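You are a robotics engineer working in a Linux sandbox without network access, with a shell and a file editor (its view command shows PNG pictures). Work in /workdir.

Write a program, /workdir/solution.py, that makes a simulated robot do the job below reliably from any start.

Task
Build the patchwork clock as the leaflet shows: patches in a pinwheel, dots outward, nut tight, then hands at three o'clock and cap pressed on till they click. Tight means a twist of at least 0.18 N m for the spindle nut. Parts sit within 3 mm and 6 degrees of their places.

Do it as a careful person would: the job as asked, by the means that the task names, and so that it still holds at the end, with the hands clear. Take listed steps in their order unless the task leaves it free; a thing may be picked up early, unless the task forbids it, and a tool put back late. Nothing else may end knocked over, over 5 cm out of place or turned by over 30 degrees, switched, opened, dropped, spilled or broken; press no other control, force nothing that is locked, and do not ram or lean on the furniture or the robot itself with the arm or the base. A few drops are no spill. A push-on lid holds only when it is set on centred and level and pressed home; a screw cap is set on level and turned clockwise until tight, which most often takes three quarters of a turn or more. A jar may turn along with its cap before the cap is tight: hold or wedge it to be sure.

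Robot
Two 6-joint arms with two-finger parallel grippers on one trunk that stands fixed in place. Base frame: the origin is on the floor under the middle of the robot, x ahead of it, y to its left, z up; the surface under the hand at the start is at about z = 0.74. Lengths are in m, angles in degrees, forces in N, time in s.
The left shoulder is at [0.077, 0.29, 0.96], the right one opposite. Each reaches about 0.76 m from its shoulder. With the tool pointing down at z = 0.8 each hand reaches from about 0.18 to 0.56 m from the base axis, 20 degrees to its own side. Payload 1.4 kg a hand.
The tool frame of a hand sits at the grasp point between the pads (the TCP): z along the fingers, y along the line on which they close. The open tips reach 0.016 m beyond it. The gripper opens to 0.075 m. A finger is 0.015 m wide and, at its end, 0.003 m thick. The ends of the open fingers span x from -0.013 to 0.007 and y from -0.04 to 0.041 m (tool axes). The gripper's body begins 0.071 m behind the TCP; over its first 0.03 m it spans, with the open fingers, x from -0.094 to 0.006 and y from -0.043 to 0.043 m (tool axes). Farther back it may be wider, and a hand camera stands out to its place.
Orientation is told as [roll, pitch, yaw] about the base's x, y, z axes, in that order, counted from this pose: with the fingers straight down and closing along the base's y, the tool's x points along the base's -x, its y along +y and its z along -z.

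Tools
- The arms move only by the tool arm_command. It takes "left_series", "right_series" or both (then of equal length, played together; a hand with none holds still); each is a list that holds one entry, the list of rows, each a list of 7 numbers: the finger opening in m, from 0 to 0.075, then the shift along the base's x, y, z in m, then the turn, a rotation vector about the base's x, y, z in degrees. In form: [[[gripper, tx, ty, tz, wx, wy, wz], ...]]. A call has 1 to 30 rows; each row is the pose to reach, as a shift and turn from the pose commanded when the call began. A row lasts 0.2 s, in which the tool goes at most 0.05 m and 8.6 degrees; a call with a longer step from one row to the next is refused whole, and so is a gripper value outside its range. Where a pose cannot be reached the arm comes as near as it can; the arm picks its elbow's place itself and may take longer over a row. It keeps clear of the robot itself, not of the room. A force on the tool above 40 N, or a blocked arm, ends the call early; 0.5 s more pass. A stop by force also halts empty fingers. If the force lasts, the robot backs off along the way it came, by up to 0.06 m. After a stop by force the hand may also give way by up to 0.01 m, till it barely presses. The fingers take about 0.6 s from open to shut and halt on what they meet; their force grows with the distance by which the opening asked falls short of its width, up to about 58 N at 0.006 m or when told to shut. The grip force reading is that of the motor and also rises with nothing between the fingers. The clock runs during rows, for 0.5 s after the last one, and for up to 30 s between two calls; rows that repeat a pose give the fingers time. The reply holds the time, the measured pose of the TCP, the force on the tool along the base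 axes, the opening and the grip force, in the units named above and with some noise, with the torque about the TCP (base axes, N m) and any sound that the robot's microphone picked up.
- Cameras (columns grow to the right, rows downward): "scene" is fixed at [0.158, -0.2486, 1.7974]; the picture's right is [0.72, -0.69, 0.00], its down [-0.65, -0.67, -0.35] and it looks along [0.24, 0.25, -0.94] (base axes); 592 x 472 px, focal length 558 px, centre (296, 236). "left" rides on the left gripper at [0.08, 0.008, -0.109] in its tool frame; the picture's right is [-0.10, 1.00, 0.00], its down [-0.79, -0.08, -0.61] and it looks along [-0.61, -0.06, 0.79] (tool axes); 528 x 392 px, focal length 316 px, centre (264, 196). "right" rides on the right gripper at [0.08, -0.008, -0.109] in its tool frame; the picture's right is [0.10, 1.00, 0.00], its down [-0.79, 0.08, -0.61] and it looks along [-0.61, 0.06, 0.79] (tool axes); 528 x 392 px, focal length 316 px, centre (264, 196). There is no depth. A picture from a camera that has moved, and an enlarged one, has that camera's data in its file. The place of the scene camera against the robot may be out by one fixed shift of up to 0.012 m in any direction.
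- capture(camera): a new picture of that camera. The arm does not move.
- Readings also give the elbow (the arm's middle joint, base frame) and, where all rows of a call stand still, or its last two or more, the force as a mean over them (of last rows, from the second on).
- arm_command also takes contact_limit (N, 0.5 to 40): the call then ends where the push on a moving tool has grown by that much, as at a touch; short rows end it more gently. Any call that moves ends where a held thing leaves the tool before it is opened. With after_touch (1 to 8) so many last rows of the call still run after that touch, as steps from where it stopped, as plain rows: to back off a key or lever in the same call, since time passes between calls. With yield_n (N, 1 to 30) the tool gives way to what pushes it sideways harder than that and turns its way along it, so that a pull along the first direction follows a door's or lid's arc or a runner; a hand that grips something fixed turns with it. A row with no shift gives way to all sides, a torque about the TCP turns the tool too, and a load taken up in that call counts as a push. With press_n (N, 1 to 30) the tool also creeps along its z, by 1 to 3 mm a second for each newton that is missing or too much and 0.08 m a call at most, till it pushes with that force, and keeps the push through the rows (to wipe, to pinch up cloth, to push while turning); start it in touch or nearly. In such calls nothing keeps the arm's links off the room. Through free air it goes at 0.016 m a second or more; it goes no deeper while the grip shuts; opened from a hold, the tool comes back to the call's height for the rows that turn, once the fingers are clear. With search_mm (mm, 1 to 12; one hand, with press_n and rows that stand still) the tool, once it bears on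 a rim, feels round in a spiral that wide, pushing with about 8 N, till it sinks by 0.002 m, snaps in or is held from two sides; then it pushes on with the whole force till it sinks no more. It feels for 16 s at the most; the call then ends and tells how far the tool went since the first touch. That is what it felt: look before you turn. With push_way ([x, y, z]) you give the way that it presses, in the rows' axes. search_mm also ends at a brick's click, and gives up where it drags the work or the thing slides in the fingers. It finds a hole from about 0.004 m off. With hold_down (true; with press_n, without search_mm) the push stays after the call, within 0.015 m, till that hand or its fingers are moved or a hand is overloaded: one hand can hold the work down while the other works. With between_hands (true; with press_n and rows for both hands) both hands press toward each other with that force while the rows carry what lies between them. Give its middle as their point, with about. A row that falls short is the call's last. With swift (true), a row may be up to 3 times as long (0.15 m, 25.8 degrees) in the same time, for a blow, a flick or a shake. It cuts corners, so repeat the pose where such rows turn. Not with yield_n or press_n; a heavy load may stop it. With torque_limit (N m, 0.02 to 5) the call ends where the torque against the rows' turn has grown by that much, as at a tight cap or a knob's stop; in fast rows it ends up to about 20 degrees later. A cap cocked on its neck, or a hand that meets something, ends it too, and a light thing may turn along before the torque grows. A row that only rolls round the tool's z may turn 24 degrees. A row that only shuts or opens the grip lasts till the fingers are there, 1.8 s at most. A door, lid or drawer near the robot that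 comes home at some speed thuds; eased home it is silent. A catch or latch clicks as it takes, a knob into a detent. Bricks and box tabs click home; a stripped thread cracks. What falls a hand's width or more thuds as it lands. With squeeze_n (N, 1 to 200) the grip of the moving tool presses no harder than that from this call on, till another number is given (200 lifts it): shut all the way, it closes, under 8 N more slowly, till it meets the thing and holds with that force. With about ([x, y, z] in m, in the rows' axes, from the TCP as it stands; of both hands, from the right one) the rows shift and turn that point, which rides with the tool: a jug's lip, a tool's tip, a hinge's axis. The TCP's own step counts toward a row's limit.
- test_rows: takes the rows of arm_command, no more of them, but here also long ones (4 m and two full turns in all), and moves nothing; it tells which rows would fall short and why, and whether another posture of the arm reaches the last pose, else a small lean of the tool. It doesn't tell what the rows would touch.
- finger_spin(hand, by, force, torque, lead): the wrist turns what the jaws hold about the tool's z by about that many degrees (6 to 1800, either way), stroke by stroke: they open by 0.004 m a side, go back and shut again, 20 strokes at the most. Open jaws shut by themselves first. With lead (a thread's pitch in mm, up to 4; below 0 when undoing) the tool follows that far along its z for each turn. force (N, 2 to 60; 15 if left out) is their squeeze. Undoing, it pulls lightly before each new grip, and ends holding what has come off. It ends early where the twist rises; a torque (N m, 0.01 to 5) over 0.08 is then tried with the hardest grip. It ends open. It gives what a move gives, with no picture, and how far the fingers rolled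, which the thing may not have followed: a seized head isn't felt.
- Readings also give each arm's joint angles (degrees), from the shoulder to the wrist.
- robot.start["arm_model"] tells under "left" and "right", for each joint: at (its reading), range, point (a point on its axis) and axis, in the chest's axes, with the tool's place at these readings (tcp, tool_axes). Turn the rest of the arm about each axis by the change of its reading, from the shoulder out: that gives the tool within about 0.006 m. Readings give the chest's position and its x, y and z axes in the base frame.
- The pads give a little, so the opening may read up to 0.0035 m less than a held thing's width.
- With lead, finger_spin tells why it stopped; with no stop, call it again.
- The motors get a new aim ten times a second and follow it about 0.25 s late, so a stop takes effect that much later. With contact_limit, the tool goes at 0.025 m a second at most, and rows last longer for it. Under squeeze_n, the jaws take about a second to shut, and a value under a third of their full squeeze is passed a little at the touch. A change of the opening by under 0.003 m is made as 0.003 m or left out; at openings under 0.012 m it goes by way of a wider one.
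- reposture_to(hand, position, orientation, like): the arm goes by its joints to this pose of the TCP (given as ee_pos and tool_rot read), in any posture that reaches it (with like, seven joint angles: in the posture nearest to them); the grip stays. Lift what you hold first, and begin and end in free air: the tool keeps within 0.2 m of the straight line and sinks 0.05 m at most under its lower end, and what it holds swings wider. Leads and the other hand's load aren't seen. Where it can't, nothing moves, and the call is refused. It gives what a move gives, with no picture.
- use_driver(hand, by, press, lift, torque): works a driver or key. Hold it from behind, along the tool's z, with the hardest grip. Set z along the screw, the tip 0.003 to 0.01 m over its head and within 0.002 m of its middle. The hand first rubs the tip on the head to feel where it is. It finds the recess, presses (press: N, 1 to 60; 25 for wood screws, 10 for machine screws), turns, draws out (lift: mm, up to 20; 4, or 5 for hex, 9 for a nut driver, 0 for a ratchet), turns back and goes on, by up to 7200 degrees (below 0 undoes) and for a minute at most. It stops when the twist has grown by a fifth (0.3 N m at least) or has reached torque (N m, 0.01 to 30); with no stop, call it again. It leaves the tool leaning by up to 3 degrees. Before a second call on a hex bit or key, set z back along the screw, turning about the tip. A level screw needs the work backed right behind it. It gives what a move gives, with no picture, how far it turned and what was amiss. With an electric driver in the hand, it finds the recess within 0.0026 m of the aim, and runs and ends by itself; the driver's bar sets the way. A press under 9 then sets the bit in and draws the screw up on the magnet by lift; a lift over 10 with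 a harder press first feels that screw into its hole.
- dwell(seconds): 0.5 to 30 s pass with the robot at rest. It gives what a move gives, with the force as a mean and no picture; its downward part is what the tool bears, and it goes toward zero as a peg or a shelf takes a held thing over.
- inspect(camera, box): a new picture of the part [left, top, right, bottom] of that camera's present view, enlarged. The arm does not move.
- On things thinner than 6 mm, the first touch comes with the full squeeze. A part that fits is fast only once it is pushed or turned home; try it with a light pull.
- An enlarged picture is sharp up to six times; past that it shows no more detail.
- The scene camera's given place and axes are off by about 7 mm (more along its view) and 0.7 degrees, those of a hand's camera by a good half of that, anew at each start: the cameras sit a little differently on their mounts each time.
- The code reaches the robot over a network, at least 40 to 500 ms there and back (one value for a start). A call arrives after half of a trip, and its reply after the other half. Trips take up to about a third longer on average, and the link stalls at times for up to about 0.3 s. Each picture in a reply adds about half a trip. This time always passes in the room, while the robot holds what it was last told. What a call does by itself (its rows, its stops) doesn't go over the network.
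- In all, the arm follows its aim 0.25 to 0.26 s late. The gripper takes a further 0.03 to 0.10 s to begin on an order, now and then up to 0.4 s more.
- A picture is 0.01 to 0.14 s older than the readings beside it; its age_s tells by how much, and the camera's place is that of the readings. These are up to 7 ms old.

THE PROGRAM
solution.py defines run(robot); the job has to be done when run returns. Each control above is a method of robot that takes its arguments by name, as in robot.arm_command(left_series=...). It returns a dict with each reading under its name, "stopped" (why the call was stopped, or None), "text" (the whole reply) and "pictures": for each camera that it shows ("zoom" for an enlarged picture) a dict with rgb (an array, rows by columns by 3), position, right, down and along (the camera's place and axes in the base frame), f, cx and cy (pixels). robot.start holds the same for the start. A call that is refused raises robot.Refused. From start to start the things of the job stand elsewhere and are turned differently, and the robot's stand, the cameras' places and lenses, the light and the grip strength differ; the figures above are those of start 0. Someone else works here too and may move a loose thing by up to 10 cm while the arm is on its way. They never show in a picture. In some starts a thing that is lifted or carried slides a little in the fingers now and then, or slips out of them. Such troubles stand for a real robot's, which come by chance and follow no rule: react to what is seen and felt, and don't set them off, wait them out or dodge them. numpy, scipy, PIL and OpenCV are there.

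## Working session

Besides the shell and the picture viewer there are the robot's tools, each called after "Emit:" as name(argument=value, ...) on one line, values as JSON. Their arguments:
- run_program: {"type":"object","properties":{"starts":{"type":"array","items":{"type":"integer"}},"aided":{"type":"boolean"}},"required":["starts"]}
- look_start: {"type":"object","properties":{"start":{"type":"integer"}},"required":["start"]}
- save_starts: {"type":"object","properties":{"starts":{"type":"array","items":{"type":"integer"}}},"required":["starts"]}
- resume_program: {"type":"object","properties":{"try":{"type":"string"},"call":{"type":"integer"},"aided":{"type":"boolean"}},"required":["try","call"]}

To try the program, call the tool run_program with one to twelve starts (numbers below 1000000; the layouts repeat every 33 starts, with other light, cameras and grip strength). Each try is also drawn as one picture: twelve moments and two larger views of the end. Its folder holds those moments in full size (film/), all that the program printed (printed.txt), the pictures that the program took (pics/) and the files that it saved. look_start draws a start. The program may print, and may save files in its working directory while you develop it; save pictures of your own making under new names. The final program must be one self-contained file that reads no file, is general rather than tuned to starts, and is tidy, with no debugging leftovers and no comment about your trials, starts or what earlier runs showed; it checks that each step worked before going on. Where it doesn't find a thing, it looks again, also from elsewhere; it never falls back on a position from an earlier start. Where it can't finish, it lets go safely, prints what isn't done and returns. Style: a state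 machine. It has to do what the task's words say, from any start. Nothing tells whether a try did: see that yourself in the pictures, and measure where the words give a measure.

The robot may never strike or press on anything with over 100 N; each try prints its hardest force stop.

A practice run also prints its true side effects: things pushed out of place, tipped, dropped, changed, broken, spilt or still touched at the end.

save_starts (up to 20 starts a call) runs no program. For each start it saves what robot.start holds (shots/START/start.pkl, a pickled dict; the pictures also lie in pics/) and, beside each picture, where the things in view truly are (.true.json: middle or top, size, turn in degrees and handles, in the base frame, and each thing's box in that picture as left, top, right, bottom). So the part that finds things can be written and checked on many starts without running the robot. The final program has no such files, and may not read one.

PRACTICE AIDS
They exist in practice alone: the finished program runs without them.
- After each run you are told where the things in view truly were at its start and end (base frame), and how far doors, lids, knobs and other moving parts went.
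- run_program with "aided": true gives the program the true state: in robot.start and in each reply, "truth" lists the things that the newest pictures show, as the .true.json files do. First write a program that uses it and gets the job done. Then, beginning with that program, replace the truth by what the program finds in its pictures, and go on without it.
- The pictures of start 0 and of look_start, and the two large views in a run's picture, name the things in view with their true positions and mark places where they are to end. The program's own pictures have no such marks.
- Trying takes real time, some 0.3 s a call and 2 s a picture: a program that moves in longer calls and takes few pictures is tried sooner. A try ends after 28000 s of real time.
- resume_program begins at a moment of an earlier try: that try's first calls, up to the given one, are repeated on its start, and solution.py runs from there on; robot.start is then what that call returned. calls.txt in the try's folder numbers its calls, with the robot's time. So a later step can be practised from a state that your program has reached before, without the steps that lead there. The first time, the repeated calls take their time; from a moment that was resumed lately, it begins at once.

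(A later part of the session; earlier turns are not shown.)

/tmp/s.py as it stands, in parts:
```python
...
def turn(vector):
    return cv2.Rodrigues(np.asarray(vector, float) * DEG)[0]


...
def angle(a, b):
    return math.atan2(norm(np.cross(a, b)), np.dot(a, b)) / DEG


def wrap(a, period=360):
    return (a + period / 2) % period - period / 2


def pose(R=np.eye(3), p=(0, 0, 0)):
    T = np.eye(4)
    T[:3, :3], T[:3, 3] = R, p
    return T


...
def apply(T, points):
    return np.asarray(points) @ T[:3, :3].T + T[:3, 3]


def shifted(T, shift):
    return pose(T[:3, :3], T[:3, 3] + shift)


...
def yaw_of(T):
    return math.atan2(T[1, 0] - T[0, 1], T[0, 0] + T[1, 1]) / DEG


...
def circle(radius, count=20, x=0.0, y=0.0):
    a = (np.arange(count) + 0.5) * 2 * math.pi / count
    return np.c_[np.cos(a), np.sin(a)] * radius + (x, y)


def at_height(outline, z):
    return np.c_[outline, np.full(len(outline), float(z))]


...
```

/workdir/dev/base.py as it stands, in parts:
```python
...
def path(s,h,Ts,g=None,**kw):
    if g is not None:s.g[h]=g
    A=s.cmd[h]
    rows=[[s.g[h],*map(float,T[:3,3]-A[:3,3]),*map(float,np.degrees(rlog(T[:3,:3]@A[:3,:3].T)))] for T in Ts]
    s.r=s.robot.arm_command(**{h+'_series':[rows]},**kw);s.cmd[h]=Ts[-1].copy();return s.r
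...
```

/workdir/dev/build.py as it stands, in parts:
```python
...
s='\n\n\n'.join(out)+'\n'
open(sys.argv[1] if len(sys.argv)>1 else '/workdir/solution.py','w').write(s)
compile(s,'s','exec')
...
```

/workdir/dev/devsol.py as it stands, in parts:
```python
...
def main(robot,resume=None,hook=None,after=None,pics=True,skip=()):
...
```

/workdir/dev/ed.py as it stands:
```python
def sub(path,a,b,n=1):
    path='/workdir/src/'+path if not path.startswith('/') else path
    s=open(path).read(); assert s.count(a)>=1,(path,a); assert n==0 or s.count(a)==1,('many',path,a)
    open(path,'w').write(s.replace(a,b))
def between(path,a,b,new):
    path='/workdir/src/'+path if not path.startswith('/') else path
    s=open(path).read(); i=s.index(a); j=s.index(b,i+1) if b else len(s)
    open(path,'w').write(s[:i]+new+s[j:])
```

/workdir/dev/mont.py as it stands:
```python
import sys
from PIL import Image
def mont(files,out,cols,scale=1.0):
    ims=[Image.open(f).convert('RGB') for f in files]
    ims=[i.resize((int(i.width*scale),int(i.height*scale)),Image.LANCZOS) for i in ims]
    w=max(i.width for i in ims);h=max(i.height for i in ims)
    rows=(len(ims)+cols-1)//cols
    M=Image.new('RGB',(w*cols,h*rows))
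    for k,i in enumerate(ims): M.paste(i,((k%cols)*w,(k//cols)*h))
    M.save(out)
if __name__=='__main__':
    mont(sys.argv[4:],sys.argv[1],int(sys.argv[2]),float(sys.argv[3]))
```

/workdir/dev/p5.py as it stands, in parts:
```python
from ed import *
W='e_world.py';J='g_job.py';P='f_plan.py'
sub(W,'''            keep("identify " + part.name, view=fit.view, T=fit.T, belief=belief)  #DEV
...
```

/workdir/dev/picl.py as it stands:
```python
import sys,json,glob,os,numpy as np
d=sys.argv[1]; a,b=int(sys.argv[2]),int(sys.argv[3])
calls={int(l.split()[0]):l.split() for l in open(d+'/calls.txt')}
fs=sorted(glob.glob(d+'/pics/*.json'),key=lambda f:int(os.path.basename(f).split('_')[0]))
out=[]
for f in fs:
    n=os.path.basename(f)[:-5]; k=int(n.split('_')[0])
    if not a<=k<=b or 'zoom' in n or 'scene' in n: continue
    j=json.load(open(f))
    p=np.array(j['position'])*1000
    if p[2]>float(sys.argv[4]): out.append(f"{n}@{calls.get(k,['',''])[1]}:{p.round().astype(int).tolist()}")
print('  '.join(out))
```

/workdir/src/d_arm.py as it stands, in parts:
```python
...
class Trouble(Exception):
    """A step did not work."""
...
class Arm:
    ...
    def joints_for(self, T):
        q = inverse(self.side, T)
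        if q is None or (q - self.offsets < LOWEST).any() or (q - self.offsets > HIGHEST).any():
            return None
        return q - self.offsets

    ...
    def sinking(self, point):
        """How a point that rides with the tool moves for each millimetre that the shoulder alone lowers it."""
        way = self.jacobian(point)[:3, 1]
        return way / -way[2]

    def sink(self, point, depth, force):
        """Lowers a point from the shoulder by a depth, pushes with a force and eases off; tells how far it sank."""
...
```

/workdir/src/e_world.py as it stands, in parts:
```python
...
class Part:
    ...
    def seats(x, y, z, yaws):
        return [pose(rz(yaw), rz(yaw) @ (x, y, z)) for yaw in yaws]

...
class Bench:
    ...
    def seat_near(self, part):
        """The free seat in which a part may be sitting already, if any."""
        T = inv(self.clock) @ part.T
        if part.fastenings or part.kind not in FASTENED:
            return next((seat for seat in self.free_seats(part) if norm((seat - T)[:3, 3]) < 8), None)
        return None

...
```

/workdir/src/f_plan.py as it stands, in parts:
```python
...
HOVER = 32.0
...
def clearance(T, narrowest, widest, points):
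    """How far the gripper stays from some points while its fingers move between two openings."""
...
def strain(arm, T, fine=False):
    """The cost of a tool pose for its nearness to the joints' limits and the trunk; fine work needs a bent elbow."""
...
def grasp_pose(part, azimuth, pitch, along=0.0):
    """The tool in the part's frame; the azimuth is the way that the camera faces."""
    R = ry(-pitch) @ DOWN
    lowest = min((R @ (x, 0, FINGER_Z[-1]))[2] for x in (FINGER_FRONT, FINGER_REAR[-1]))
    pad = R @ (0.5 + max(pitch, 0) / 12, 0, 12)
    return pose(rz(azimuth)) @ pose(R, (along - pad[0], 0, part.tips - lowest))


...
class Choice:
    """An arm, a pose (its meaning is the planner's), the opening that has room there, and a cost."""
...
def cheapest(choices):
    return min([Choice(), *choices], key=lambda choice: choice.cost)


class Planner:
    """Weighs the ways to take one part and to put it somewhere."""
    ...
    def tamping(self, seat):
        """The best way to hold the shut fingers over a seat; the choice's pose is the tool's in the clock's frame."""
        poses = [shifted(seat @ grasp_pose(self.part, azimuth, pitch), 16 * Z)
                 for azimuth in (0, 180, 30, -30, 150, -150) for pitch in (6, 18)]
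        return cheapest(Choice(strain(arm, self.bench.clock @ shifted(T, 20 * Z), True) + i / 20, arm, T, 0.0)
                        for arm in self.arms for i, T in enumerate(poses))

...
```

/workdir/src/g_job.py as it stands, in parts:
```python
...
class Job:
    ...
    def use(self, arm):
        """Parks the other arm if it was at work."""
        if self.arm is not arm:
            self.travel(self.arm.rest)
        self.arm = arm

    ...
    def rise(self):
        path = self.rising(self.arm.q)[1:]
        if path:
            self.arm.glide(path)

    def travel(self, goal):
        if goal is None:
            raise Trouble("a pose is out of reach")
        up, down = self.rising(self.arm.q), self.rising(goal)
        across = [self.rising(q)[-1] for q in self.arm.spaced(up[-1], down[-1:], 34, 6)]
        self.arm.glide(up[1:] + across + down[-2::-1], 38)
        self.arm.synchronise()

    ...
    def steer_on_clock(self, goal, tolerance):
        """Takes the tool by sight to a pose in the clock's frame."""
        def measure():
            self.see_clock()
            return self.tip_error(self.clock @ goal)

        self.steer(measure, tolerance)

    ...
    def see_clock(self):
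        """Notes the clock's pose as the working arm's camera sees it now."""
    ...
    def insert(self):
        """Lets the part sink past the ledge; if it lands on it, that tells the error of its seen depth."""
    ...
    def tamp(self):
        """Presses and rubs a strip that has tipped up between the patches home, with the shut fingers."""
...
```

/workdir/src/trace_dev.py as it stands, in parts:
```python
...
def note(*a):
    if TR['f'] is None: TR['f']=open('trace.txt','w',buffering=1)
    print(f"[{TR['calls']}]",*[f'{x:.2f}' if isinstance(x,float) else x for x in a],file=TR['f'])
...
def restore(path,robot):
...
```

```bash
cd /workdir && cat dev/ed.py && python3 - <<'E'
import sys; sys.path.insert(0,'/workdir/dev')
from ed import sub
sub('f_plan','''        """The best way to hold the shut fingers over a seat; the choice's pose is the tool's in the clock's frame."""
        poses = [shifted(seat @ grasp_pose(self.part, azimuth, pitch), 16 * Z)
                 for azimuth in (0, 180, 30, -30, 150, -150) for pitch in (6, 18)]
        return cheapest(Choice(strain(arm, self.bench.clock @ shifted(T, 20 * Z), True) + i / 20, arm, T, 0.0)
                        for arm in self.arms for i, T in enumerate(poses))
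''','''        """The best way to hold the shut fingers over a seat; the choice's pose is the tool's in the clock's frame."""
        points, found = apply(inv(self.bench.clock), self.points), []
        for azimuth, pitch in itertools.product((0, 180, 30, -30, 150, -150), (6, 18, 24)):
            T = shifted(seat @ grasp_pose(self.part, azimuth, pitch), 16 * Z)
            innermost = shifted(T, -9 * Z - TAMPING_OVAL[0] * seat[:3, 0])
            gap = clearance(innermost, 0, 2 * TAMPING_OVAL[1], points[points[:, 2] > FACE_TOP + 2])
            cost = abs(wrap(azimuth, 180)) / 100 + 2 * math.exp(-gap / 1.5) if gap > 0 else math.inf
            found += [Choice(cost + strain(arm, self.bench.clock @ shifted(T, 20 * Z), True), arm, T, 0.0)
                      for arm in self.arms]
        return cheapest(found)
''')
sub('f_plan','''SLIDE = 45.0
''','''SLIDE = 45.0
TAMPING_OVAL = (13, 5)  # how far the fingers rub along and across a strip
''')
sub('g_job','''        arm, hover = self.choice.arm, shifted(self.choice.T, 20 * Z)
        if arm is None:
            raise Trouble(f"the {self.part.name} is out of reach")
        self.use(arm)
''','''        self.part.fastenings += 1
        if self.choice.arm is None:
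            return self.choose
        arm, hover = self.choice.arm, shifted(self.choice.T, 20 * Z)
        self.use(arm)
''')
sub('g_job','''circle(1, 12) * (13, 5), 0)''','''circle(1, 12) * TAMPING_OVAL, 0)''')
sub('g_job','''        arm.rub([*oval, *oval, 0 * Z], arm.tips, 4)
        self.part.fastenings += 1
''','''        arm.rub([*oval, *oval, 0 * Z], arm.tips, 4)
''')
sub('g_job','''part.kind in ("patch", "nut")''','''part.kind in ("patch", "nut", "hand")''')
E
cat > solution.py <<'E'
import sys; sys.path.insert(0,'/workdir/dev')
from devsol import *
def run(robot):
    def hook(job,state):
        if state.__name__ in ('tamp','choose','plan'):
            note('TRUTH',[(t['centre'],t['tilt']) for t in job.robot.capture(camera='scene')['truth'] if t['name']=='hour strip'])
        if job.bench.parts[10].seat is not None or TR['calls']>500: raise StopIteration
    def after(job,state):
        P=job.bench.parts
        for p in P[:10]: p.seat=p.seats[0]
        for i in range(4): P[1+i].seat=P[1+i].seats[i]
        P[9].fastenings=1; job.strokes=10; job.part=P[9]
        job.run(state)
    main(robot,hook=hook,after=after)
E
```

```text
def sub(path,a,b,n=1):
    path='/workdir/src/'+path if not path.startswith('/') else path
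    s=open(path).read(); assert s.count(a)>=1,(path,a); assert n==0 or s.count(a)==1,('many',path,a)
    open(path,'w').write(s.replace(a,b))
def between(path,a,b,new):
    path='/workdir/src/'+path if not path.startswith('/') else path
    s=open(path).read(); i=s.index(a); j=s.index(b,i+1) if b else len(s)
    open(path,'w').write(s[:i]+new+s[j:])Traceback (most recent call last):
  File "<stdin>", line 3, in <module>
  File "/workdir/dev/ed.py", line 3, in sub
    s=open(path).read(); assert s.count(a)>=1,(path,a); assert n==0 or s.count(a)==1,('many',path,a)
      ~~~~^^^^^^
FileNotFoundError: [Errno 2] No such file or directory: '/workdir/src/f_plan'
```

Emit:
resume_program(try="062_start309", call=943, aided=true)

```text
start 309: the program ran to its end; ended at 1523 s after 1 calls; force stops 0; side effects: none; picture: runs/065_start309/film.png
truly, at the start (base frame, m): clock board middle [0.45, 0.05, 0.782], turned -91.0 degrees; clock patch middle [0.413, 0.246, 0.758], turned -19.0 degrees; clock patch middle [0.282, 0.303, 0.752], turned -89.0 degrees; clock patch middle [0.548, 0.205, 0.758], turned 117.0 degrees; clock patch middle [0.518, 0.325, 0.758], turned 93.0 degrees; hour strip middle [0.532, -0.146, 0.753], turned 38.0 degrees; hour strip middle [0.584, -0.266, 0.753], turned -178.0 degrees; hour strip middle [0.55, -0.208, 0.753], turned -90.0 degrees; hour strip middle [0.526, -0.267, 0.753], turned 131.0 degrees; centre square middle [0.437, -0.078, 0.755], turned -98.0 degrees; spindle nut middle [0.473, -0.161, 0.75], turned 15.0 degrees; hour hand middle [0.385, -0.114, 0.757], turned -90.0 degrees; minute hand middle [0.34, -0.239, 0.745], turned 148.0 degrees; spindle cap middle [0.454, -0.231, 0.752], turned -70.0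 degrees; patch board middle [0.456, 0.262, 0.743], turned -95.0 degrees; clock parts board middle [0.48, -0.18, 0.746], turned -90.0 degrees
truly, at the end (base frame, m): clock board middle [0.449, 0.048, 0.782], turned -92.0 degrees; clock patch middle [0.478, 0.088, 0.776], turned -92.0 degrees; clock patch middle [0.476, 0.007, 0.776], turned 178.0 degrees; clock patch middle [0.395, 0.009, 0.776], turned 88.0 degrees; clock patch middle [0.397, 0.09, 0.776], turned -2.0 degrees; hour strip middle [0.396, 0.05, 0.771], turned 88.0 degrees; hour strip middle [0.438, 0.089, 0.771], turned -2.0 degrees; hour strip middle [0.477, 0.047, 0.771], turned -92.0 degrees; hour strip middle [0.436, 0.009, 0.775], turned 179.0 degrees; centre square middle [0.436, 0.049, 0.779], turned -93.0 degrees; spindle nut middle [0.437, 0.048, 0.792], turned 88.0 degrees; hour hand middle [0.385, -0.114, 0.757], turned -90.0 degrees; minute hand middle [0.34, -0.239, 0.745], turned 148.0 degrees; spindle cap middle [0.454, -0.231, 0.752], turned -70.0 degrees; patch board middle [0.456, 0.262, 0.743], turned -95.0 degrees; clock parts board middle [0.48, -0.18, 0.746], turned -90.0 degrees
Traceback (most recent call last):
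  File "/workdir/dev/devsol.py", line 11, in main
    else: job=Job(robot);state=job.begin
              ~~~^^^^^^^
  File "/workdir/src/g_job.py", line 25, in __init__
    self.arms = [Arm(robot, "left"), Arm(robot, "right")]
                                     ~~~^^^^^^^^^^^^^^^^
  File "/workdir/src/d_arm.py", line 87, in __init__
    self.aim, self.first_picture = self.q, robot.start["pictures"][name]
                                           ~~~~~~~~~~~~~~~~~~~~~~~^^^^^^
KeyError: 'right'
```

```bash
cd /workdir && python3 - <<'E'
import sys; sys.path.insert(0,'/workdir/dev')
from ed import sub
sub('f_plan.py','''        """The best way to hold the shut fingers over a seat; the choice's pose is the tool's in the clock's frame."""
        poses = [shifted(seat @ grasp_pose(self.part, azimuth, pitch), 16 * Z)
                 for azimuth in (0, 180, 30, -30, 150, -150) for pitch in (6, 18)]
        return cheapest(Choice(strain(arm, self.bench.clock @ shifted(T, 20 * Z), True) + i / 20, arm, T, 0.0)
                        for arm in self.arms for i, T in enumerate(poses))
''','''        """The best way to hold the shut fingers over a seat; the choice's pose is the tool's in the clock's frame."""
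        points, found = apply(inv(self.bench.clock), self.points), []
        for azimuth, pitch in itertools.product((0, 180, 30, -30, 150, -150), (6, 18, 24)):
            T = shifted(seat @ grasp_pose(self.part, azimuth, pitch), 16 * Z)
            innermost = shifted(T, -9 * Z - TAMPING_OVAL[0] * seat[:3, 0])
            gap = clearance(innermost, 0, 2 * TAMPING_OVAL[1], points[points[:, 2] > FACE_TOP + 2])
            cost = abs(wrap(azimuth, 180)) / 100 + 2 * math.exp(-gap / 1.5) if gap > 0 else math.inf
            found += [Choice(cost + strain(arm, self.bench.clock @ shifted(T, 20 * Z), True), arm, T, 0.0)
                      for arm in self.arms]
        return cheapest(found)
''')
sub('f_plan.py','''SLIDE = 45.0
''','''SLIDE = 45.0
TAMPING_OVAL = (13, 5)  # how far the fingers rub along and across a strip
''')
sub('g_job.py','''        arm, hover = self.choice.arm, shifted(self.choice.T, 20 * Z)
        if arm is None:
            raise Trouble(f"the {self.part.name} is out of reach")
        self.use(arm)
''','''        self.part.fastenings += 1
        if self.choice.arm is None:
            return self.choose
        arm, hover = self.choice.arm, shifted(self.choice.T, 20 * Z)
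        self.use(arm)
''')
sub('g_job.py','''circle(1, 12) * (13, 5), 0)''','''circle(1, 12) * TAMPING_OVAL, 0)''')
sub('g_job.py','''        arm.rub([*oval, *oval, 0 * Z], arm.tips, 4)
        self.part.fastenings += 1
''','''        arm.rub([*oval, *oval, 0 * Z], arm.tips, 4)
''')
sub('g_job.py','''part.kind in ("patch", "nut")''','''part.kind in ("patch", "nut", "hand")''')
sub('/workdir/solution.py','''    main(robot,hook''','''    robot.start['pictures']['right']=robot.capture(camera='right')['pictures']['right']
    main(robot,hook''')
E
cp solution.py dev/stub_309.py
```

```text
(no output)
```

Emit:
resume_program(try="062_start309", call=943, aided=true)

```text
start 309: the program ran to its end; ended at 2258 s after 434 calls; force stops 0; side effects: none; picture: runs/066_start309/film.png
truly, at the start (base frame, m): clock board middle [0.45, 0.05, 0.782], turned -91.0 degrees; clock patch middle [0.413, 0.246, 0.758], turned -19.0 degrees; clock patch middle [0.282, 0.303, 0.752], turned -89.0 degrees; clock patch middle [0.548, 0.205, 0.758], turned 117.0 degrees; clock patch middle [0.518, 0.325, 0.758], turned 93.0 degrees; hour strip middle [0.532, -0.146, 0.753], turned 38.0 degrees; hour strip middle [0.584, -0.266, 0.753], turned -178.0 degrees; hour strip middle [0.55, -0.208, 0.753], turned -90.0 degrees; hour strip middle [0.526, -0.267, 0.753], turned 131.0 degrees; centre square middle [0.437, -0.078, 0.755], turned -98.0 degrees; spindle nut middle [0.473, -0.161, 0.75], turned 15.0 degrees; hour hand middle [0.385, -0.114, 0.757], turned -90.0 degrees; minute hand middle [0.34, -0.239, 0.745], turned 148.0 degrees; spindle cap middle [0.454, -0.231, 0.752], turned -70.0 degrees; patch board middle [0.456, 0.262, 0.743], turned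 -95.0 degrees; clock parts board middle [0.48, -0.18, 0.746], turned -90.0 degrees
truly, at the end (base frame, m): clock board middle [0.449, 0.048, 0.782], turned -92.0 degrees; clock patch middle [0.478, 0.088, 0.776], turned -92.0 degrees; clock patch middle [0.476, 0.007, 0.776], turned 178.0 degrees; clock patch middle [0.395, 0.009, 0.776], turned 88.0 degrees; clock patch middle [0.397, 0.09, 0.776], turned -2.0 degrees; hour strip middle [0.396, 0.05, 0.771], turned 88.0 degrees; hour strip middle [0.438, 0.089, 0.771], turned -2.0 degrees; hour strip middle [0.477, 0.047, 0.771], turned -92.0 degrees; hour strip middle [0.435, 0.009, 0.775], turned 178.0 degrees; centre square middle [0.436, 0.049, 0.779], turned -93.0 degrees; spindle nut middle [0.437, 0.048, 0.792], turned 88.0 degrees; hour hand middle [0.436, 0.03, 0.803], turned -92.0 degrees; minute hand middle [0.34, -0.239, 0.745], turned 148.0 degrees; spindle cap middle [0.454, -0.231, 0.752], turned -70.0 degrees; patch board middle [0.456, 0.262, 0.743], turned -95.0 degrees; clock parts board middle [0.48, -0.18, 0.746], turned -90.0 degrees
```

```bash
cd /workdir && grep -E "STATE|RESULT|TRUTH|sank|TROUBLE|calibrated" runs/066_start309/trace.txt | cut -c1-210 | head -90
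```

```text
[0] STATE begin t 1522.20 cpu 0.51
[4] STATE calibrate t 1533.20 cpu 0.53
[48] calibrated 11 1.70 [ 5.07 -3.7  -2.75 -3.7 ] [427.34  53.6  769.47] -0.82
[48] STATE survey t 1617.10 cpu 7.01
[132] STATE choose t 1744.60 cpu 48.55
[133] TRUTH [([0.396, 0.05, 0.771], 0), ([0.438, 0.089, 0.771], 0), ([0.477, 0.047, 0.771], 0), ([0.436, 0.009, 0.775], 8)]
[133] STATE verify t 1744.60 cpu 48.56
[133] STATE plan t 1744.60 cpu 48.57
[134] TRUTH [([0.396, 0.05, 0.771], 0), ([0.438, 0.089, 0.771], 0), ([0.477, 0.047, 0.771], 0), ([0.436, 0.009, 0.775], 8)]
[134] STATE review t 1744.60 cpu 48.58
[138] RESULT centre square True 0.77 0.15 [ 0.79  2.09 -0.82  1.57 -1.1   1.02]
[139] RESULT strip 1 False 0.71 0.51 [-6.71 -3.7  10.08  2.01  3.93  1.52]
[140] RESULT strip 2 True 0.59 0.45 [ 0.52  1.35 -1.42 -0.63  0.79 -0.26]
[141] RESULT strip 3 True 0.83 0.27 [ 0.45  1.47 -2.2   0.44 -1.67 -0.83]
[142] RESULT strip 4 False 0.92 0.62 [-0.16  1.16  4.74  6.79  1.06 -0.35]
[143] RESULT red patch False 0.63 0.71 [-3.23 -1.27  4.11  1.32  1.79  1.15]
[144] RESULT teal patch False 0.52 0.85 [-3.11 -2.64  7.32  1.17 -0.14  0.61]
[145] RESULT yellow patch True 0.72 0.67 [-0.21 -0.65  1.53 -0.83 -0.38  0.11]
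[146] RESULT blue patch True 0.79 0.87 [-0.27 -0.18  0.5  -0.4   0.02 -0.04]
[147] RESULT nut True 0.77 0.79 [ 0.1   0.21 -0.35 -1.04  0.47  0.  ]
[151] RESULT strip 1 True 0.85 0.35 [-0.04  1.17 -1.32  0.13 -0.59 -0.66]
[152] RESULT strip 4 False 0.81 0.65 [0.26 1.21 4.73 7.39 0.07 0.46]
[153] RESULT red patch True 0.79 0.79 [-0.15  0.16  0.27  0.13  0.29 -0.01]
[154] RESULT teal patch True 0.81 0.72 [ 0.12  0.65 -0.24  0.49 -0.64 -0.13]
[158] RESULT strip 4 False 0.90 0.25 [ 2.24 -0.47  0.47  6.28  0.53  0.13]
[164] RESULT strip 4 False 0.92 0.29 [ 1.42 -0.55 -0.41  5.45  0.62 -0.39]
[168] RESULT strip 4 False 0.87 0.43 [ 1.06  0.73 -0.14  4.39  1.28 -0.47]
[172] RESULT strip 4 False 0.86 0.48 [-0.91 -0.97 -0.54  5.05  2.13  1.19]
[172] STATE choose t 1804.60 cpu 53.81
[173] TRUTH [([0.396, 0.05, 0.771], 0), ([0.438, 0.089, 0.771], 0), ([0.477, 0.047, 0.771], 0), ([0.436, 0.009, 0.775], 8)]
[173] STATE verify t 1804.60 cpu 53.82
[173] STATE plan t 1804.60 cpu 53.82
[174] TRUTH [([0.396, 0.05, 0.771], 0), ([0.438, 0.089, 0.771], 0), ([0.477, 0.047, 0.771], 0), ([0.436, 0.009, 0.775], 8)]
[178] RESULT strip 4 False 0.89 0.24 [ 1.47 -0.73 -0.76  4.73  0.4  -0.67]
[182] RESULT strip 4 False 0.87 0.42 [ 0.94  0.89  0.22  5.02  1.14 -0.37]
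[186] RESULT strip 4 False 0.88 0.45 [-1.   -1.1  -0.73  5.33  2.55  0.99]
[192] RESULT strip 4 False 0.91 0.61 [-0.06  1.39  4.49  7.7   1.25  0.  ]
[196] RESULT strip 4 False 0.80 0.65 [ 0.27  1.18  4.69  7.37 -0.29  0.42]
[200] RESULT strip 4 False 0.90 0.25 [ 2.37 -0.5   0.51  6.45  0.49  0.03]
[200] STATE tamp t 1856.60 cpu 55.78
[201] TRUTH [([0.396, 0.05, 0.771], 0), ([0.438, 0.089, 0.771], 0), ([0.477, 0.047, 0.771], 0), ([0.436, 0.009, 0.775], 8)]
[212]   sank 8 4 [-0.01  0.75  0.11 -0.1  -0.03  0.02] [-2.08  1.3  -6.31] [-0.4 -0.7  5.8]
[215] STATE choose t 1890.80 cpu 56.91
[216] TRUTH [([0.396, 0.05, 0.771], 0), ([0.438, 0.089, 0.771], 0), ([0.477, 0.047, 0.771], 0), ([0.436, 0.009, 0.775], 8)]
[216] STATE verify t 1890.80 cpu 56.93
[216] STATE plan t 1890.80 cpu 56.93
[217] TRUTH [([0.396, 0.05, 0.771], 0), ([0.438, 0.089, 0.771], 0), ([0.477, 0.047, 0.771], 0), ([0.436, 0.009, 0.775], 8)]
[221] RESULT strip 4 False 0.91 0.29 [ 1.19 -0.53 -0.48  5.48  0.93 -0.29]
[225] RESULT strip 4 False 0.87 0.38 [ 0.96  0.95 -0.08  4.68  0.95 -0.34]
[229] RESULT strip 4 False 0.83 0.62 [-0.03  1.49  4.09  7.8  -0.31  0.53]
[235] RESULT strip 4 False 0.93 0.61 [-0.17  1.46  4.51  7.81  0.84  0.11]
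[239] RESULT strip 4 False 0.80 0.65 [ 0.14  1.28  4.73  7.48 -0.12  0.52]
[243] RESULT strip 4 False 0.89 0.22 [ 2.32 -0.58  0.06  6.1   0.33  0.47]
[243] STATE tamp t 1941.20 cpu 59.03
[244] TRUTH [([0.396, 0.05, 0.771], 0), ([0.438, 0.089, 0.771], 0), ([0.477, 0.047, 0.771], 0), ([0.436, 0.009, 0.775], 8)]
[255]   sank 8 4 [-0.07  0.79  0.12 -0.17 -0.08 -0.  ] [-2.33  0.73 -6.62] [-3.5  2.7  6.3]
[258] STATE choose t 1975.50 cpu 60.14
[259] TRUTH [([0.396, 0.05, 0.771], 0), ([0.438, 0.089, 0.771], 0), ([0.477, 0.047, 0.771], 0), ([0.436, 0.009, 0.775], 8)]
[259] STATE verify t 1975.50 cpu 60.16
[259] STATE plan t 1975.50 cpu 60.16
[260] TRUTH [([0.396, 0.05, 0.771], 0), ([0.438, 0.089, 0.771], 0), ([0.477, 0.047, 0.771], 0), ([0.436, 0.009, 0.775], 8)]
[264] RESULT strip 4 False 0.87 0.24 [ 1.26 -0.72 -0.72  4.36  0.33 -0.73]
[268] RESULT strip 4 False 0.86 0.50 [ 0.55  0.95  1.15  5.62  0.71 -0.32]
[272] RESULT strip 4 False 0.88 0.45 [-1.2  -0.98 -0.32  6.12  3.55  0.95]
[278] RESULT strip 4 False 0.91 0.62 [-0.25  1.15  4.59  6.6   1.13 -0.48]
[282] RESULT strip 4 False 0.79 0.66 [ 0.15  1.03  4.76  7.52 -0.16  0.39]
[286] RESULT strip 4 False 0.86 0.19 [ 2.1  -0.77  0.26  6.38  0.63  0.84]
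[286] STATE tamp t 2026.20 cpu 62.10
[287] TRUTH [([0.396, 0.05, 0.771], 0), ([0.438, 0.089, 0.771], 0), ([0.477, 0.047, 0.771], 0), ([0.436, 0.009, 0.775], 8)]
[298]   sank 8 4 [-0.11  0.75  0.09 -0.08 -0.1   0.02] [-2.63  0.49 -6.17] [-5.4  4.7  5.8]
[301] STATE choose t 2060.40 cpu 63.25
[302] TRUTH [([0.396, 0.05, 0.771], 0), ([0.438, 0.089, 0.771], 0), ([0.477, 0.047, 0.771], 0), ([0.435, 0.009, 0.775], 8)]
[302] STATE verify t 2060.40 cpu 63.26
[302] STATE plan t 2060.40 cpu 63.27
[303] TRUTH [([0.396, 0.05, 0.771], 0), ([0.438, 0.089, 0.771], 0), ([0.477, 0.047, 0.771], 0), ([0.435, 0.009, 0.775], 8)]
[307] RESULT strip 4 False 0.87 0.20 [ 1.09 -0.89 -0.53  4.68  0.57 -0.75]
[311] RESULT strip 4 False 0.92 0.41 [ 0.77  0.51  0.22  4.94  0.83 -0.39]
[315] RESULT strip 4 False 0.82 0.49 [-1.41 -1.42 -0.63  6.64  4.94  0.57]
[321] RESULT strip 4 False 0.91 0.62 [-0.46  0.87  4.82  6.56  1.2  -0.55]
[325] RESULT strip 4 False 0.80 0.66 [-0.1   0.93  4.52  7.48 -0.27  0.28]
[329] RESULT strip 4 False 0.86 0.19 [ 1.58 -0.96  0.15  6.38  0.79  1.4 ]
[329] STATE choose t 2110.80 cpu 65.38
[330] TRUTH [([0.396, 0.05, 0.771], 0), ([0.438, 0.089, 0.771], 0), ([0.477, 0.047, 0.771], 0), ([0.435, 0.009, 0.775], 8)]
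[330] STATE verify t 2110.80 cpu 65.39
[330] STATE plan t 2110.80 cpu 65.40
[331] TRUTH [([0.396, 0.05, 0.771], 0), ([0.438, 0.089, 0.771], 0), ([0.477, 0.047, 0.771], 0), ([0.435, 0.009, 0.775], 8)]
[331] STATE review t 2110.80 cpu 65.41
[335] RESULT centre square True 0.63 0.18 [ 0.45  2.12 -2.11  0.96  0.42 -1.72]
[336] RESULT strip 1 False 0.67 0.51 [-6.57 -3.76 10.17  2.3   4.04  1.64]
[337] RESULT strip 2 True 0.68 0.46 [ 0.47  1.12 -1.15 -0.54  0.61 -0.38]
```

```bash
cd /workdir && wc -l runs/066_start309/calls.txt; sed -n 1142,1160p runs/066_start309/calls.txt | tr '\n' ';'; ls runs/066_start309/dbg | awk -F_ '($1>=201&&$1<=216)||($1>=250&&$1<=258)' | tr '\n' ' '; ls runs/066_start309/ck; cat dev/stub_res.py; D=runs/066_start309/dbg; python3 dev/mont.py dev/m1.png 2 1.2 $(ls $D/021[01]* | tail -1) $(ls $D/0192* | tail -1); python3 - <<'E'
import sys; sys.path.insert(0,'/workdir/dev')
from devsol import *
job,_=restore('/workdir/runs/066_start309/ck/0200_tamp.pkl',None)
print(job.choice.arm.name,job.choice.cost); print(inv(job.part.seats[3])@job.choice.T)
E
```

```text
1377 runs/066_start309/calls.txt
1142 1856.6 s reposture_to;1143 1856.9 s capture;1144 1857.7 s inspect;1145 1858.3 s capture;1146 1864.0 s arm_command;1147 1865.1 s reposture_to;1148 1870.8 s arm_command;1149 1871.9 s reposture_to;1150 1872.3 s capture;1151 1874.2 s arm_command;1152 1874.5 s capture;1153 1875.3 s capture;1154 1878.2 s arm_command;1155 1878.6 s capture;1156 1881.3 s arm_command;1157 1882.4 s arm_command;1158 1888.5 s arm_command;1159 1890.8 s arm_command;1160 1891.2 s capture;0206_25_clock.jpg 0208_26_clock.jpg 0209_27_clock.jpg 0211_28_clock.jpg 0251_42_clock.jpg 0252_43_clock.jpg 0254_44_clock.jpg 0000_begin.pkl
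0004_calibrate.pkl
0048_survey.pkl
0132_choose.pkl
0133_plan.pkl
0133_verify.pkl
0134_review.pkl
0172_choose.pkl
0173_plan.pkl
0173_verify.pkl
0200_tamp.pkl
0215_choose.pkl
0216_plan.pkl
0216_verify.pkl
0243_tamp.pkl
0258_choose.pkl
0259_plan.pkl
0259_verify.pkl
0286_tamp.pkl
0301_choose.pkl
0302_plan.pkl
0302_verify.pkl
0329_choose.pkl
0330_plan.pkl
0330_verify.pkl
0331_review.pkl
0368_choose.pkl
0369_plan.pkl
0369_verify.pkl
0370_approach.pkl
0373_pick.pkl
0384_bring.pkl
0384_carry.pkl
0389_align.pkl
0397_insert.pkl
0401_align.pkl
0404_insert.pkl
0408_align.pkl
0415_insert.pkl
0421_align.pkl
0421_click.pkl
0421_lower.pkl
0425_release.pkl
0431_choose.pkl
import sys; sys.path.insert(0,'/workdir/dev')
from devsol import *
def run(robot):
    S={}
    def hook(job,state):
        S.setdefault('p',job.part);S.setdefault('c',TR['calls'])
        if S['p'].seat is not None or TR['calls']>S['c']+@N@: raise StopIteration
    main(robot,resume='/workdir/runs/@CK@.pkl',hook=hook)
left 0.0795344155026927
[[-0.95  0.    0.31 -1.81]
 [ 0.    1.    0.    0.  ]
 [-0.31  0.   -0.95 34.54]
 [ 0.    0.    0.    1.  ]]
```

View /workdir/dev/m1.png

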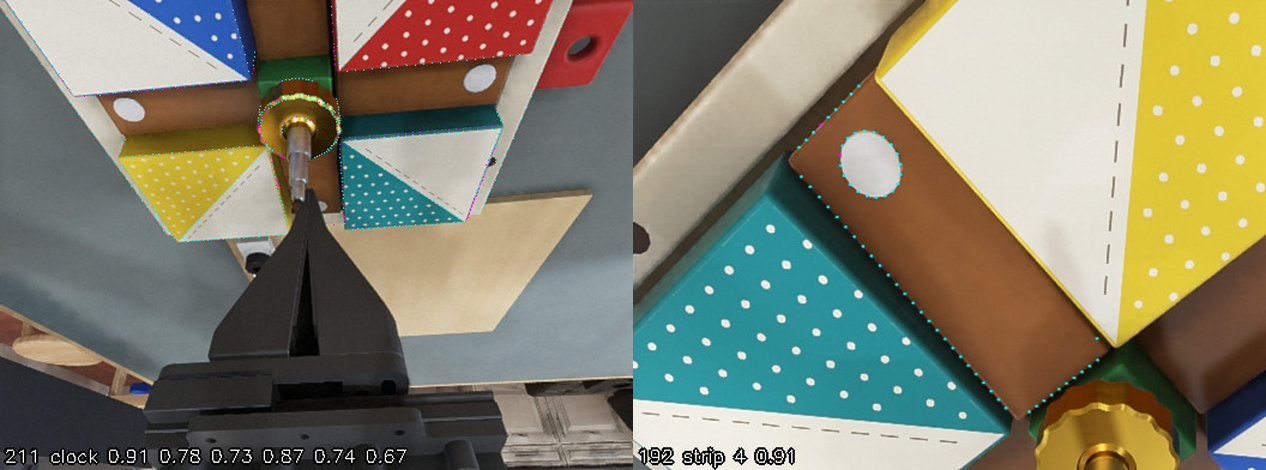

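```bash
cd /workdir && cat > solution.py <<'E'
import sys; sys.path.insert(0,'/workdir/dev')
from devsol import *
def run(robot):
    def after(job,state):
        part=job.part; seat=part.seats[3]; arm=job.arms[0]
        def tr(tag):
            t=job.robot.capture(camera='left')['truth']
            job.see_clock()
            print(tag,[(t['centre'],t['tilt']) for t in t if t['name']=='hour strip' and t['centre'][1]<0.02],apply(inv(job.clock@seat)@arm.tool,[6.5,0,15.8]).round(1),arm.force)
        T=shifted(seat@grasp_pose(part,0,6,-17),20*Z)
        hover=shifted(T,20*Z)
        job.use(arm); arm.opening=0
        job.travel(arm.joints_for(job.bench.clock@hover))
        job.steer_on_clock(hover,(3,3,4,3,3,4))
        job.steer_on_clock(T,(1.5,2,2.5,3,3,4))
        tr('over')
        arm.sink(arm.tips,6,4); tr('sink1')
        arm.sink(arm.tips,6,4); tr('sink2')
        arm.sink(arm.tips,3,8); tr('sink3')
        arm.rub(np.linspace(0,20*(job.clock@seat)[:3,0],6),arm.tips,4); tr('rub')
        job.rise(); tr('end')
    main(robot,resume='/workdir/runs/066_start309/ck/0200_tamp.pkl',after=after)
E
```

```text
(no output)
```

Emit:
resume_program(try="066_start309", call=1144, aided=true)

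```text
start 309: the program ran to its end; ended at 1902 s after 31 calls; force stops 0; side effects: none; picture: runs/067_start309/film.png
truly, at the start (base frame, m): clock board middle [0.45, 0.05, 0.782], turned -91.0 degrees; clock patch middle [0.413, 0.246, 0.758], turned -19.0 degrees; clock patch middle [0.282, 0.303, 0.752], turned -89.0 degrees; clock patch middle [0.548, 0.205, 0.758], turned 117.0 degrees; clock patch middle [0.518, 0.325, 0.758], turned 93.0 degrees; hour strip middle [0.532, -0.146, 0.753], turned 38.0 degrees; hour strip middle [0.584, -0.266, 0.753], turned -178.0 degrees; hour strip middle [0.55, -0.208, 0.753], turned -90.0 degrees; hour strip middle [0.526, -0.267, 0.753], turned 131.0 degrees; centre square middle [0.437, -0.078, 0.755], turned -98.0 degrees; spindle nut middle [0.473, -0.161, 0.75], turned 15.0 degrees; hour hand middle [0.385, -0.114, 0.757], turned -90.0 degrees; minute hand middle [0.34, -0.239, 0.745], turned 148.0 degrees; spindle cap middle [0.454, -0.231, 0.752], turned -70.0 degrees; patch board middle [0.456, 0.262, 0.743], turned -95.0 degrees; clock parts board middle [0.48, -0.18, 0.746], turned -90.0 degrees
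truly, at the end (base frame, m): clock board middle [0.449, 0.048, 0.782], turned -92.0 degrees; clock patch middle [0.478, 0.088, 0.776], turned -92.0 degrees; clock patch middle [0.476, 0.007, 0.776], turned 178.0 degrees; clock patch middle [0.395, 0.009, 0.776], turned 88.0 degrees; clock patch middle [0.397, 0.09, 0.776], turned -2.0 degrees; hour strip middle [0.396, 0.05, 0.771], turned 88.0 degrees; hour strip middle [0.438, 0.089, 0.771], turned -2.0 degrees; hour strip middle [0.477, 0.047, 0.771], turned -92.0 degrees; hour strip middle [0.436, 0.008, 0.771], turned 178.0 degrees; centre square middle [0.436, 0.049, 0.779], turned -93.0 degrees; spindle nut middle [0.437, 0.048, 0.792], turned 88.0 degrees; hour hand middle [0.385, -0.114, 0.757], turned -90.0 degrees; minute hand middle [0.34, -0.239, 0.745], turned 148.0 degrees; spindle cap middle [0.454, -0.231, 0.752], turned -70.0 degrees; clock parts board middle [0.48, -0.18, 0.746], turned -90.0 degrees; patch board middle [0.456, 0.262, 0.743], turned -95.0 degrees
over [([0.436, 0.009, 0.775], 8)] [-22.8  -0.7  21.2] [ 0.8 -1.1 -0.3]
sink1 [([0.436, 0.008, 0.771], 0)] [-26.3  -6.3   8.8] [ 2.  -1.8  1.4]
sink2 [([0.436, 0.008, 0.771], 0)] [-26.5  -6.3   8.6] [ 1.9 -0.3  3.3]
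sink3 [([0.436, 0.008, 0.771], 0)] [-26.4  -6.3   8.6] [ 1.5 -1.4  2.2]
rub [([0.436, 0.008, 0.771], 0)] [-18.6  -8.1   8.7] [-6.   6.8  3.5]
end [([0.436, 0.008, 0.771], 0)] [-17.5  -7.1  81. ] [ 3.2 -2.2  0.7]
```

```bash
cd /workdir && python3 - <<'E'
import sys; sys.path.insert(0,'/workdir/dev')
from ed import sub,between
between('f_plan.py','    def tamping(self','    def tumbled_grasp','''    def tamping(self, seat):
        """The tool's best pose in the clock's frame for pressing on an end of a strip, on each end in turn."""
        points, found = apply(inv(self.bench.clock), self.points), []
        points, end = points[points[:, 2] > FACE_TOP + 2], 22 if self.part.fastenings % 2 else -22
        for azimuth, pitch in itertools.product(range(0, 360, 30), (6, 18)):
            T, innermost = (seat @ shifted(grasp_pose(self.part, azimuth, pitch), (along, 0, 11))
                            for along in (end + 4 * math.cos(azimuth * DEG), -TAMPING_OVAL[0]))
            gap = min(clearance(shifted(tool, -4 * Z), 0, 0, points) for tool in (T, innermost))
            cost = abs(wrap(azimuth, 180)) / 100 + 2 * math.exp(-gap / 2) if gap > 0 else math.inf
            found += [Choice(cost + strain(arm, self.bench.clock @ shifted(T, HOVER * Z), True), arm, T, 0.0)
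                      for arm in self.arms]
        return cheapest(found)

''')
between('g_job.py','    def tamp(self','    def screw','''    def tamp(self):
        """Rocks and rubs a strip that has tipped up between the patches home, with the shut fingers."""
        arm, part, touch = self.choice.arm, self.part, self.choice.T
        part.fastenings += 1
        if arm is None:
            return self.choose
        self.use(arm)
        arm.opening = self.choice.opening
        self.travel(arm.joints_for(self.bench.clock @ shifted(touch, HOVER * Z)))
        self.steer_on_clock(shifted(touch, HOVER * Z), (3, 3, 4, 3, 3, 4))
        self.steer_on_clock(shifted(touch, -8 * arm.sinking(arm.tips) @ self.clock[:3, :3]), (1.5, 1.5, 2, 3, 3, 4))
        arm.sink(arm.tips, 8, 4)
        note("  tamped", apply(inv(self.clock @ self.bench.seat_near(part)), apply(arm.tool, (6.5, 0, 15.8))))  #DEV
        seat = self.clock @ self.bench.seat_near(part)
        oval = (apply(seat, at_height(circle(1, 12) * TAMPING_OVAL, 0)) - arm.tips) * (1, 1, 0)
        arm.rub([*np.linspace(0, oval[-1], 6), *oval, *oval, oval.mean(0)], arm.tips, 4)
        self.rise()
        return self.choose

''')
E
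python3 - <<'E'
import sys; sys.path.insert(0,'/workdir/dev')
from devsol import *
job,_=restore('/workdir/runs/066_start309/ck/0200_tamp.pkl',None)
B=job.bench
for cl in (B.clock,pose(rz(0),(376,48,770)),pose(rz(0),(527,18,770)),pose(rz(0),(455,110,770))):
  B.clock=cl
  for f in (0,1):
    job.part.fastenings=f; out=[]
    for s in job.part.seats:
        c=Planner(B,job.arms,job.part).tamping(s)
        if c.arm is None: out.append('none'); continue
        T=inv(s)@c.T
        out.append(f"{c.arm.name} {c.cost:.2f} az {yaw_of(T@pose(DOWN)):.0f} p {angle(T[:3,2],-Z):.0f} {apply(T,[6.5,0,15.8]).round()}")
    print(' | '.join(out))
E
cat > solution.py <<'E'
import sys; sys.path.insert(0,'/workdir/dev')
from devsol import *
def run(robot):
    def hook(job,state):
        if job.bench.parts[4].seat is not None or TR['calls']>420: raise StopIteration
    def after(job,state):
        job.choice=Planner(job.bench,job.arms,job.part).tamping(job.part.seats[3])
        job.run(state)
    main(robot,resume='/workdir/runs/066_start309/ck/0200_tamp.pkl',after=after,hook=hook)
E
```

```text
left 0.64 az 0 p 6 [-23.   0.  12.] | left 2.01 az -30 p 6 [-23.   3.  12.] | right 2.49 az -30 p 6 [-23.   3.  12.] | left 0.57 az -0 p 6 [-23.  -0.  12.]
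left 0.23 az 0 p 18 [23.  0. 12.] | left 0.49 az -30 p 6 [21.  3. 12.] | right 0.59 az -30 p 6 [21.  3. 12.] | left 0.19 az -0 p 18 [23. -0. 12.]
left 0.51 az 0 p 6 [-23.   0.  12.] | right 1.34 az -0 p 6 [-23.   0.  12.] | right 2.07 az -30 p 6 [-23.   3.  12.] | left 0.50 az -0 p 6 [-23.  -0.  12.]
left 0.14 az 0 p 18 [23.  0. 12.] | left 0.49 az -30 p 6 [21.  3. 12.] | right 0.55 az -30 p 6 [21.  3. 12.] | left 0.11 az -0 p 6 [21.  0. 12.]
none | left 4.16 az -90 p 18 [-22.   3.  12.] | left 5.28 az 90 p 18 [-22.  -3.  12.] | none
none | left 0.91 az -120 p 18 [22.  3. 12.] | left 0.77 az 120 p 18 [22. -3. 12.] | right 1.38 az 120 p 18 [22. -3. 12.]
left 0.63 az 0 p 6 [-23.   0.  12.] | left 1.46 az -0 p 6 [-23.   0.  12.] | left 2.86 az 90 p 18 [-22.  -3.  12.] | left 0.54 az -0 p 6 [-23.  -0.  12.]
left 0.22 az 0 p 18 [23.  0. 12.] | left 0.34 az -0 p 6 [21. -0. 12.] | left 0.70 az 120 p 18 [22. -3. 12.] | left 0.17 az -0 p 18 [23. -0. 12.]
```

Emit:
resume_program(try="066_start309", call=1144, aided=true)

```text
start 309: the program ran to its end; ended at 1908 s after 28 calls; force stops 0; side effects: none; picture: runs/068_start309/film.png
truly, at the start (base frame, m): clock board middle [0.45, 0.05, 0.782], turned -91.0 degrees; clock patch middle [0.413, 0.246, 0.758], turned -19.0 degrees; clock patch middle [0.282, 0.303, 0.752], turned -89.0 degrees; clock patch middle [0.548, 0.205, 0.758], turned 117.0 degrees; clock patch middle [0.518, 0.325, 0.758], turned 93.0 degrees; hour strip middle [0.532, -0.146, 0.753], turned 38.0 degrees; hour strip middle [0.584, -0.266, 0.753], turned -178.0 degrees; hour strip middle [0.55, -0.208, 0.753], turned -90.0 degrees; hour strip middle [0.526, -0.267, 0.753], turned 131.0 degrees; centre square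 middle [0.437, -0.078, 0.755], turned -98.0 degrees; spindle nut middle [0.473, -0.161, 0.75], turned 15.0 degrees; hour hand middle [0.385, -0.114, 0.757], turned -90.0 degrees; minute hand middle [0.34, -0.239, 0.745], turned 148.0 degrees; spindle cap middle [0.454, -0.231, 0.752], turned -70.0 degrees; patch board middle [0.456, 0.262, 0.743], turned -95.0 degrees; clock parts board middle [0.48, -0.18, 0.746], turned -90.0 degrees
truly, at the end (base frame, m): clock board middle [0.449, 0.048, 0.782], turned -92.0 degrees; clock patch middle [0.478, 0.088, 0.776], turned -92.0 degrees; clock patch middle [0.476, 0.007, 0.776], turned 178.0 degrees; clock patch middle [0.395, 0.009, 0.776], turned 88.0 degrees; clock patch middle [0.397, 0.09, 0.776], turned -2.0 degrees; hour strip middle [0.396, 0.05, 0.771], turned 88.0 degrees; hour strip middle [0.438, 0.089, 0.771], turned -2.0 degrees; hour strip middle [0.477, 0.047, 0.771], turned -92.0 degrees; hour strip middle [0.436, 0.008, 0.771], turned 178.0 degrees; centre square middle [0.436, 0.049, 0.779], turned -93.0 degrees; spindle nut middle [0.437, 0.048, 0.792], turned 88.0 degrees; hour hand middle [0.385, -0.114, 0.757], turned -90.0 degrees; minute hand middle [0.34, -0.239, 0.745], turned 148.0 degrees; spindle cap middle [0.454, -0.231, 0.752], turned -70.0 degrees; patch board middle [0.456, 0.262, 0.743], turned -95.0 degrees; clock parts board middle [0.48, -0.18, 0.746], turned -90.0 degrees
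```

```bash
cd /workdir && cut -c1-170 runs/068_start309/trace.txt | head -40; grep -l "STATE tamp" runs/0[3-6]*/trace.txt
```

```text
[200] STATE tamp t 0.00 cpu 0.59
[201]    KEY right joints allow a turn about the tool's z of [150.0, -100.0]
[203]    KEY left joints allow a turn about the tool's z of [60.0, -170.0]
[205]   steer [ 3.88 -1.44  1.64 -0.87 -0.73 -0.36]
[207]   steer [ 1.09 -0.18  1.74 -0.65  0.07 -0.4 ]
[208]   steer [  3.17  -2.09 -22.28  -0.63   0.1   -0.42]
[210]   steer [ 1.58 -2.82  2.63 -0.49 -0.5  -0.02]
[212]   steer [ 1.57 -1.71  2.97 -0.08 -0.45 -0.02]
[214]   steer [ 1.57 -0.95  1.49  0.22 -0.3   0.  ]
[216]   steer [ 1.58 -0.95  1.5   0.21 -0.28 -0.01]
[218]   steer [-0.34  0.27  1.57  0.46  0.11 -0.01]
[219]   sank 8 4 [-0.13  1.35  0.35 -0.13 -0.12  0.02] [ -5.05   2.28 -11.81] [-0.6  1.7  3.2]
[220]   tamped [-22.97  -2.35   8.7 ]
[223] STATE choose t 1901.40 cpu 2.71
[223] PART strip 4 2
[223] STATE verify t 1901.40 cpu 2.71
[223] STATE plan t 1901.40 cpu 2.71
[227] RESULT strip 4 True 0.94 0.47 [ 0.48 -0.58 -0.59 -1.07  0.67 -0.48]
[227] STATE choose t 1906.00 cpu 2.99
[227] END 1906.00
[228] VERDICT BAD seen 13 ['hand 159.7/2/0', 'hand 320.7/-120/0', 'cap 289.3/0/0']
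[228]   truth patch 1.0/0/0 patch 0.5/0/0 patch 0.4/0/0 patch 1.0/0/0 strip 0.6/0/0 strip 0.4/0/0 strip 0.5/0/0 strip 0.4/0/0 square 1.2/-1/0 nut 0.7/0/0 hand 159.7/2/0 h
runs/066_start309/trace.txt
runs/068_start309/trace.txt
```

```bash
cd /workdir && python3 - <<'E'
import sys; sys.path.insert(0,'/workdir/dev')
from ed import sub,between
sub('g_job.py','''        note("  tamped", apply(inv(self.clock @ self.bench.seat_near(part)), apply(arm.tool, (6.5, 0, 15.8))))  #DEV
        seat = self.clock @ self.bench.seat_near(part)
''','''        seat = self.clock @ min(part.seats, key=lambda seat: norm((seat - touch)[:3, 3]))
        note("  tamped", apply(inv(seat), apply(arm.tool, (6.5, 0, 15.8))))  #DEV
''')
E
python3 dev/picl.py runs/062_start311 150 900 0 | tr -s ' ' '\n' | awk -F'[@:]' '{print $1}' | grep _ | tr '\n' ' ' | cut -c1-2500
```

```text
164_left 172_left 192_right 216_right 221_right 259_right 263_right 265_right 269_right 271_right 273_right 275_right 277_right 279_right 281_right 286_right 291_right 296_right 342_left 346_left 348_left 350_left 352_left 354_left 356_left 359_left 361_left 363_left 366_left 372_left 378_left 401_right 404_right 406_right 408_right 410_right 412_right 416_right 419_right 421_right 423_right 425_right 427_right 429_right 431_right 433_right 439_right 444_right 450_right 501_right 504_right 507_right 509_right 511_right 513_right 515_right 517_right 519_right 521_right 525_right 530_right 535_right 582_left 585_left 587_left 589_left 592_left 594_left 596_left 599_left 601_left 603_left 605_left 607_left 609_left 615_left 620_left 625_left 630_left 674_left 677_left 679_left 681_left 683_left 686_left 688_left 690_left 693_left 697_left 702_left 707_left 712_left 765_right 768_right 770_right 772_right 774_right 777_right 780_right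 782_right 784_right 787_right 790_right 793_right 796_right 800_right 805_right 811_right 858_right 861_right 863_right 866_right 868_right 871_right 874_right 878_right 880_right 883_right 885_right 890_right 895_right 900_right 
```

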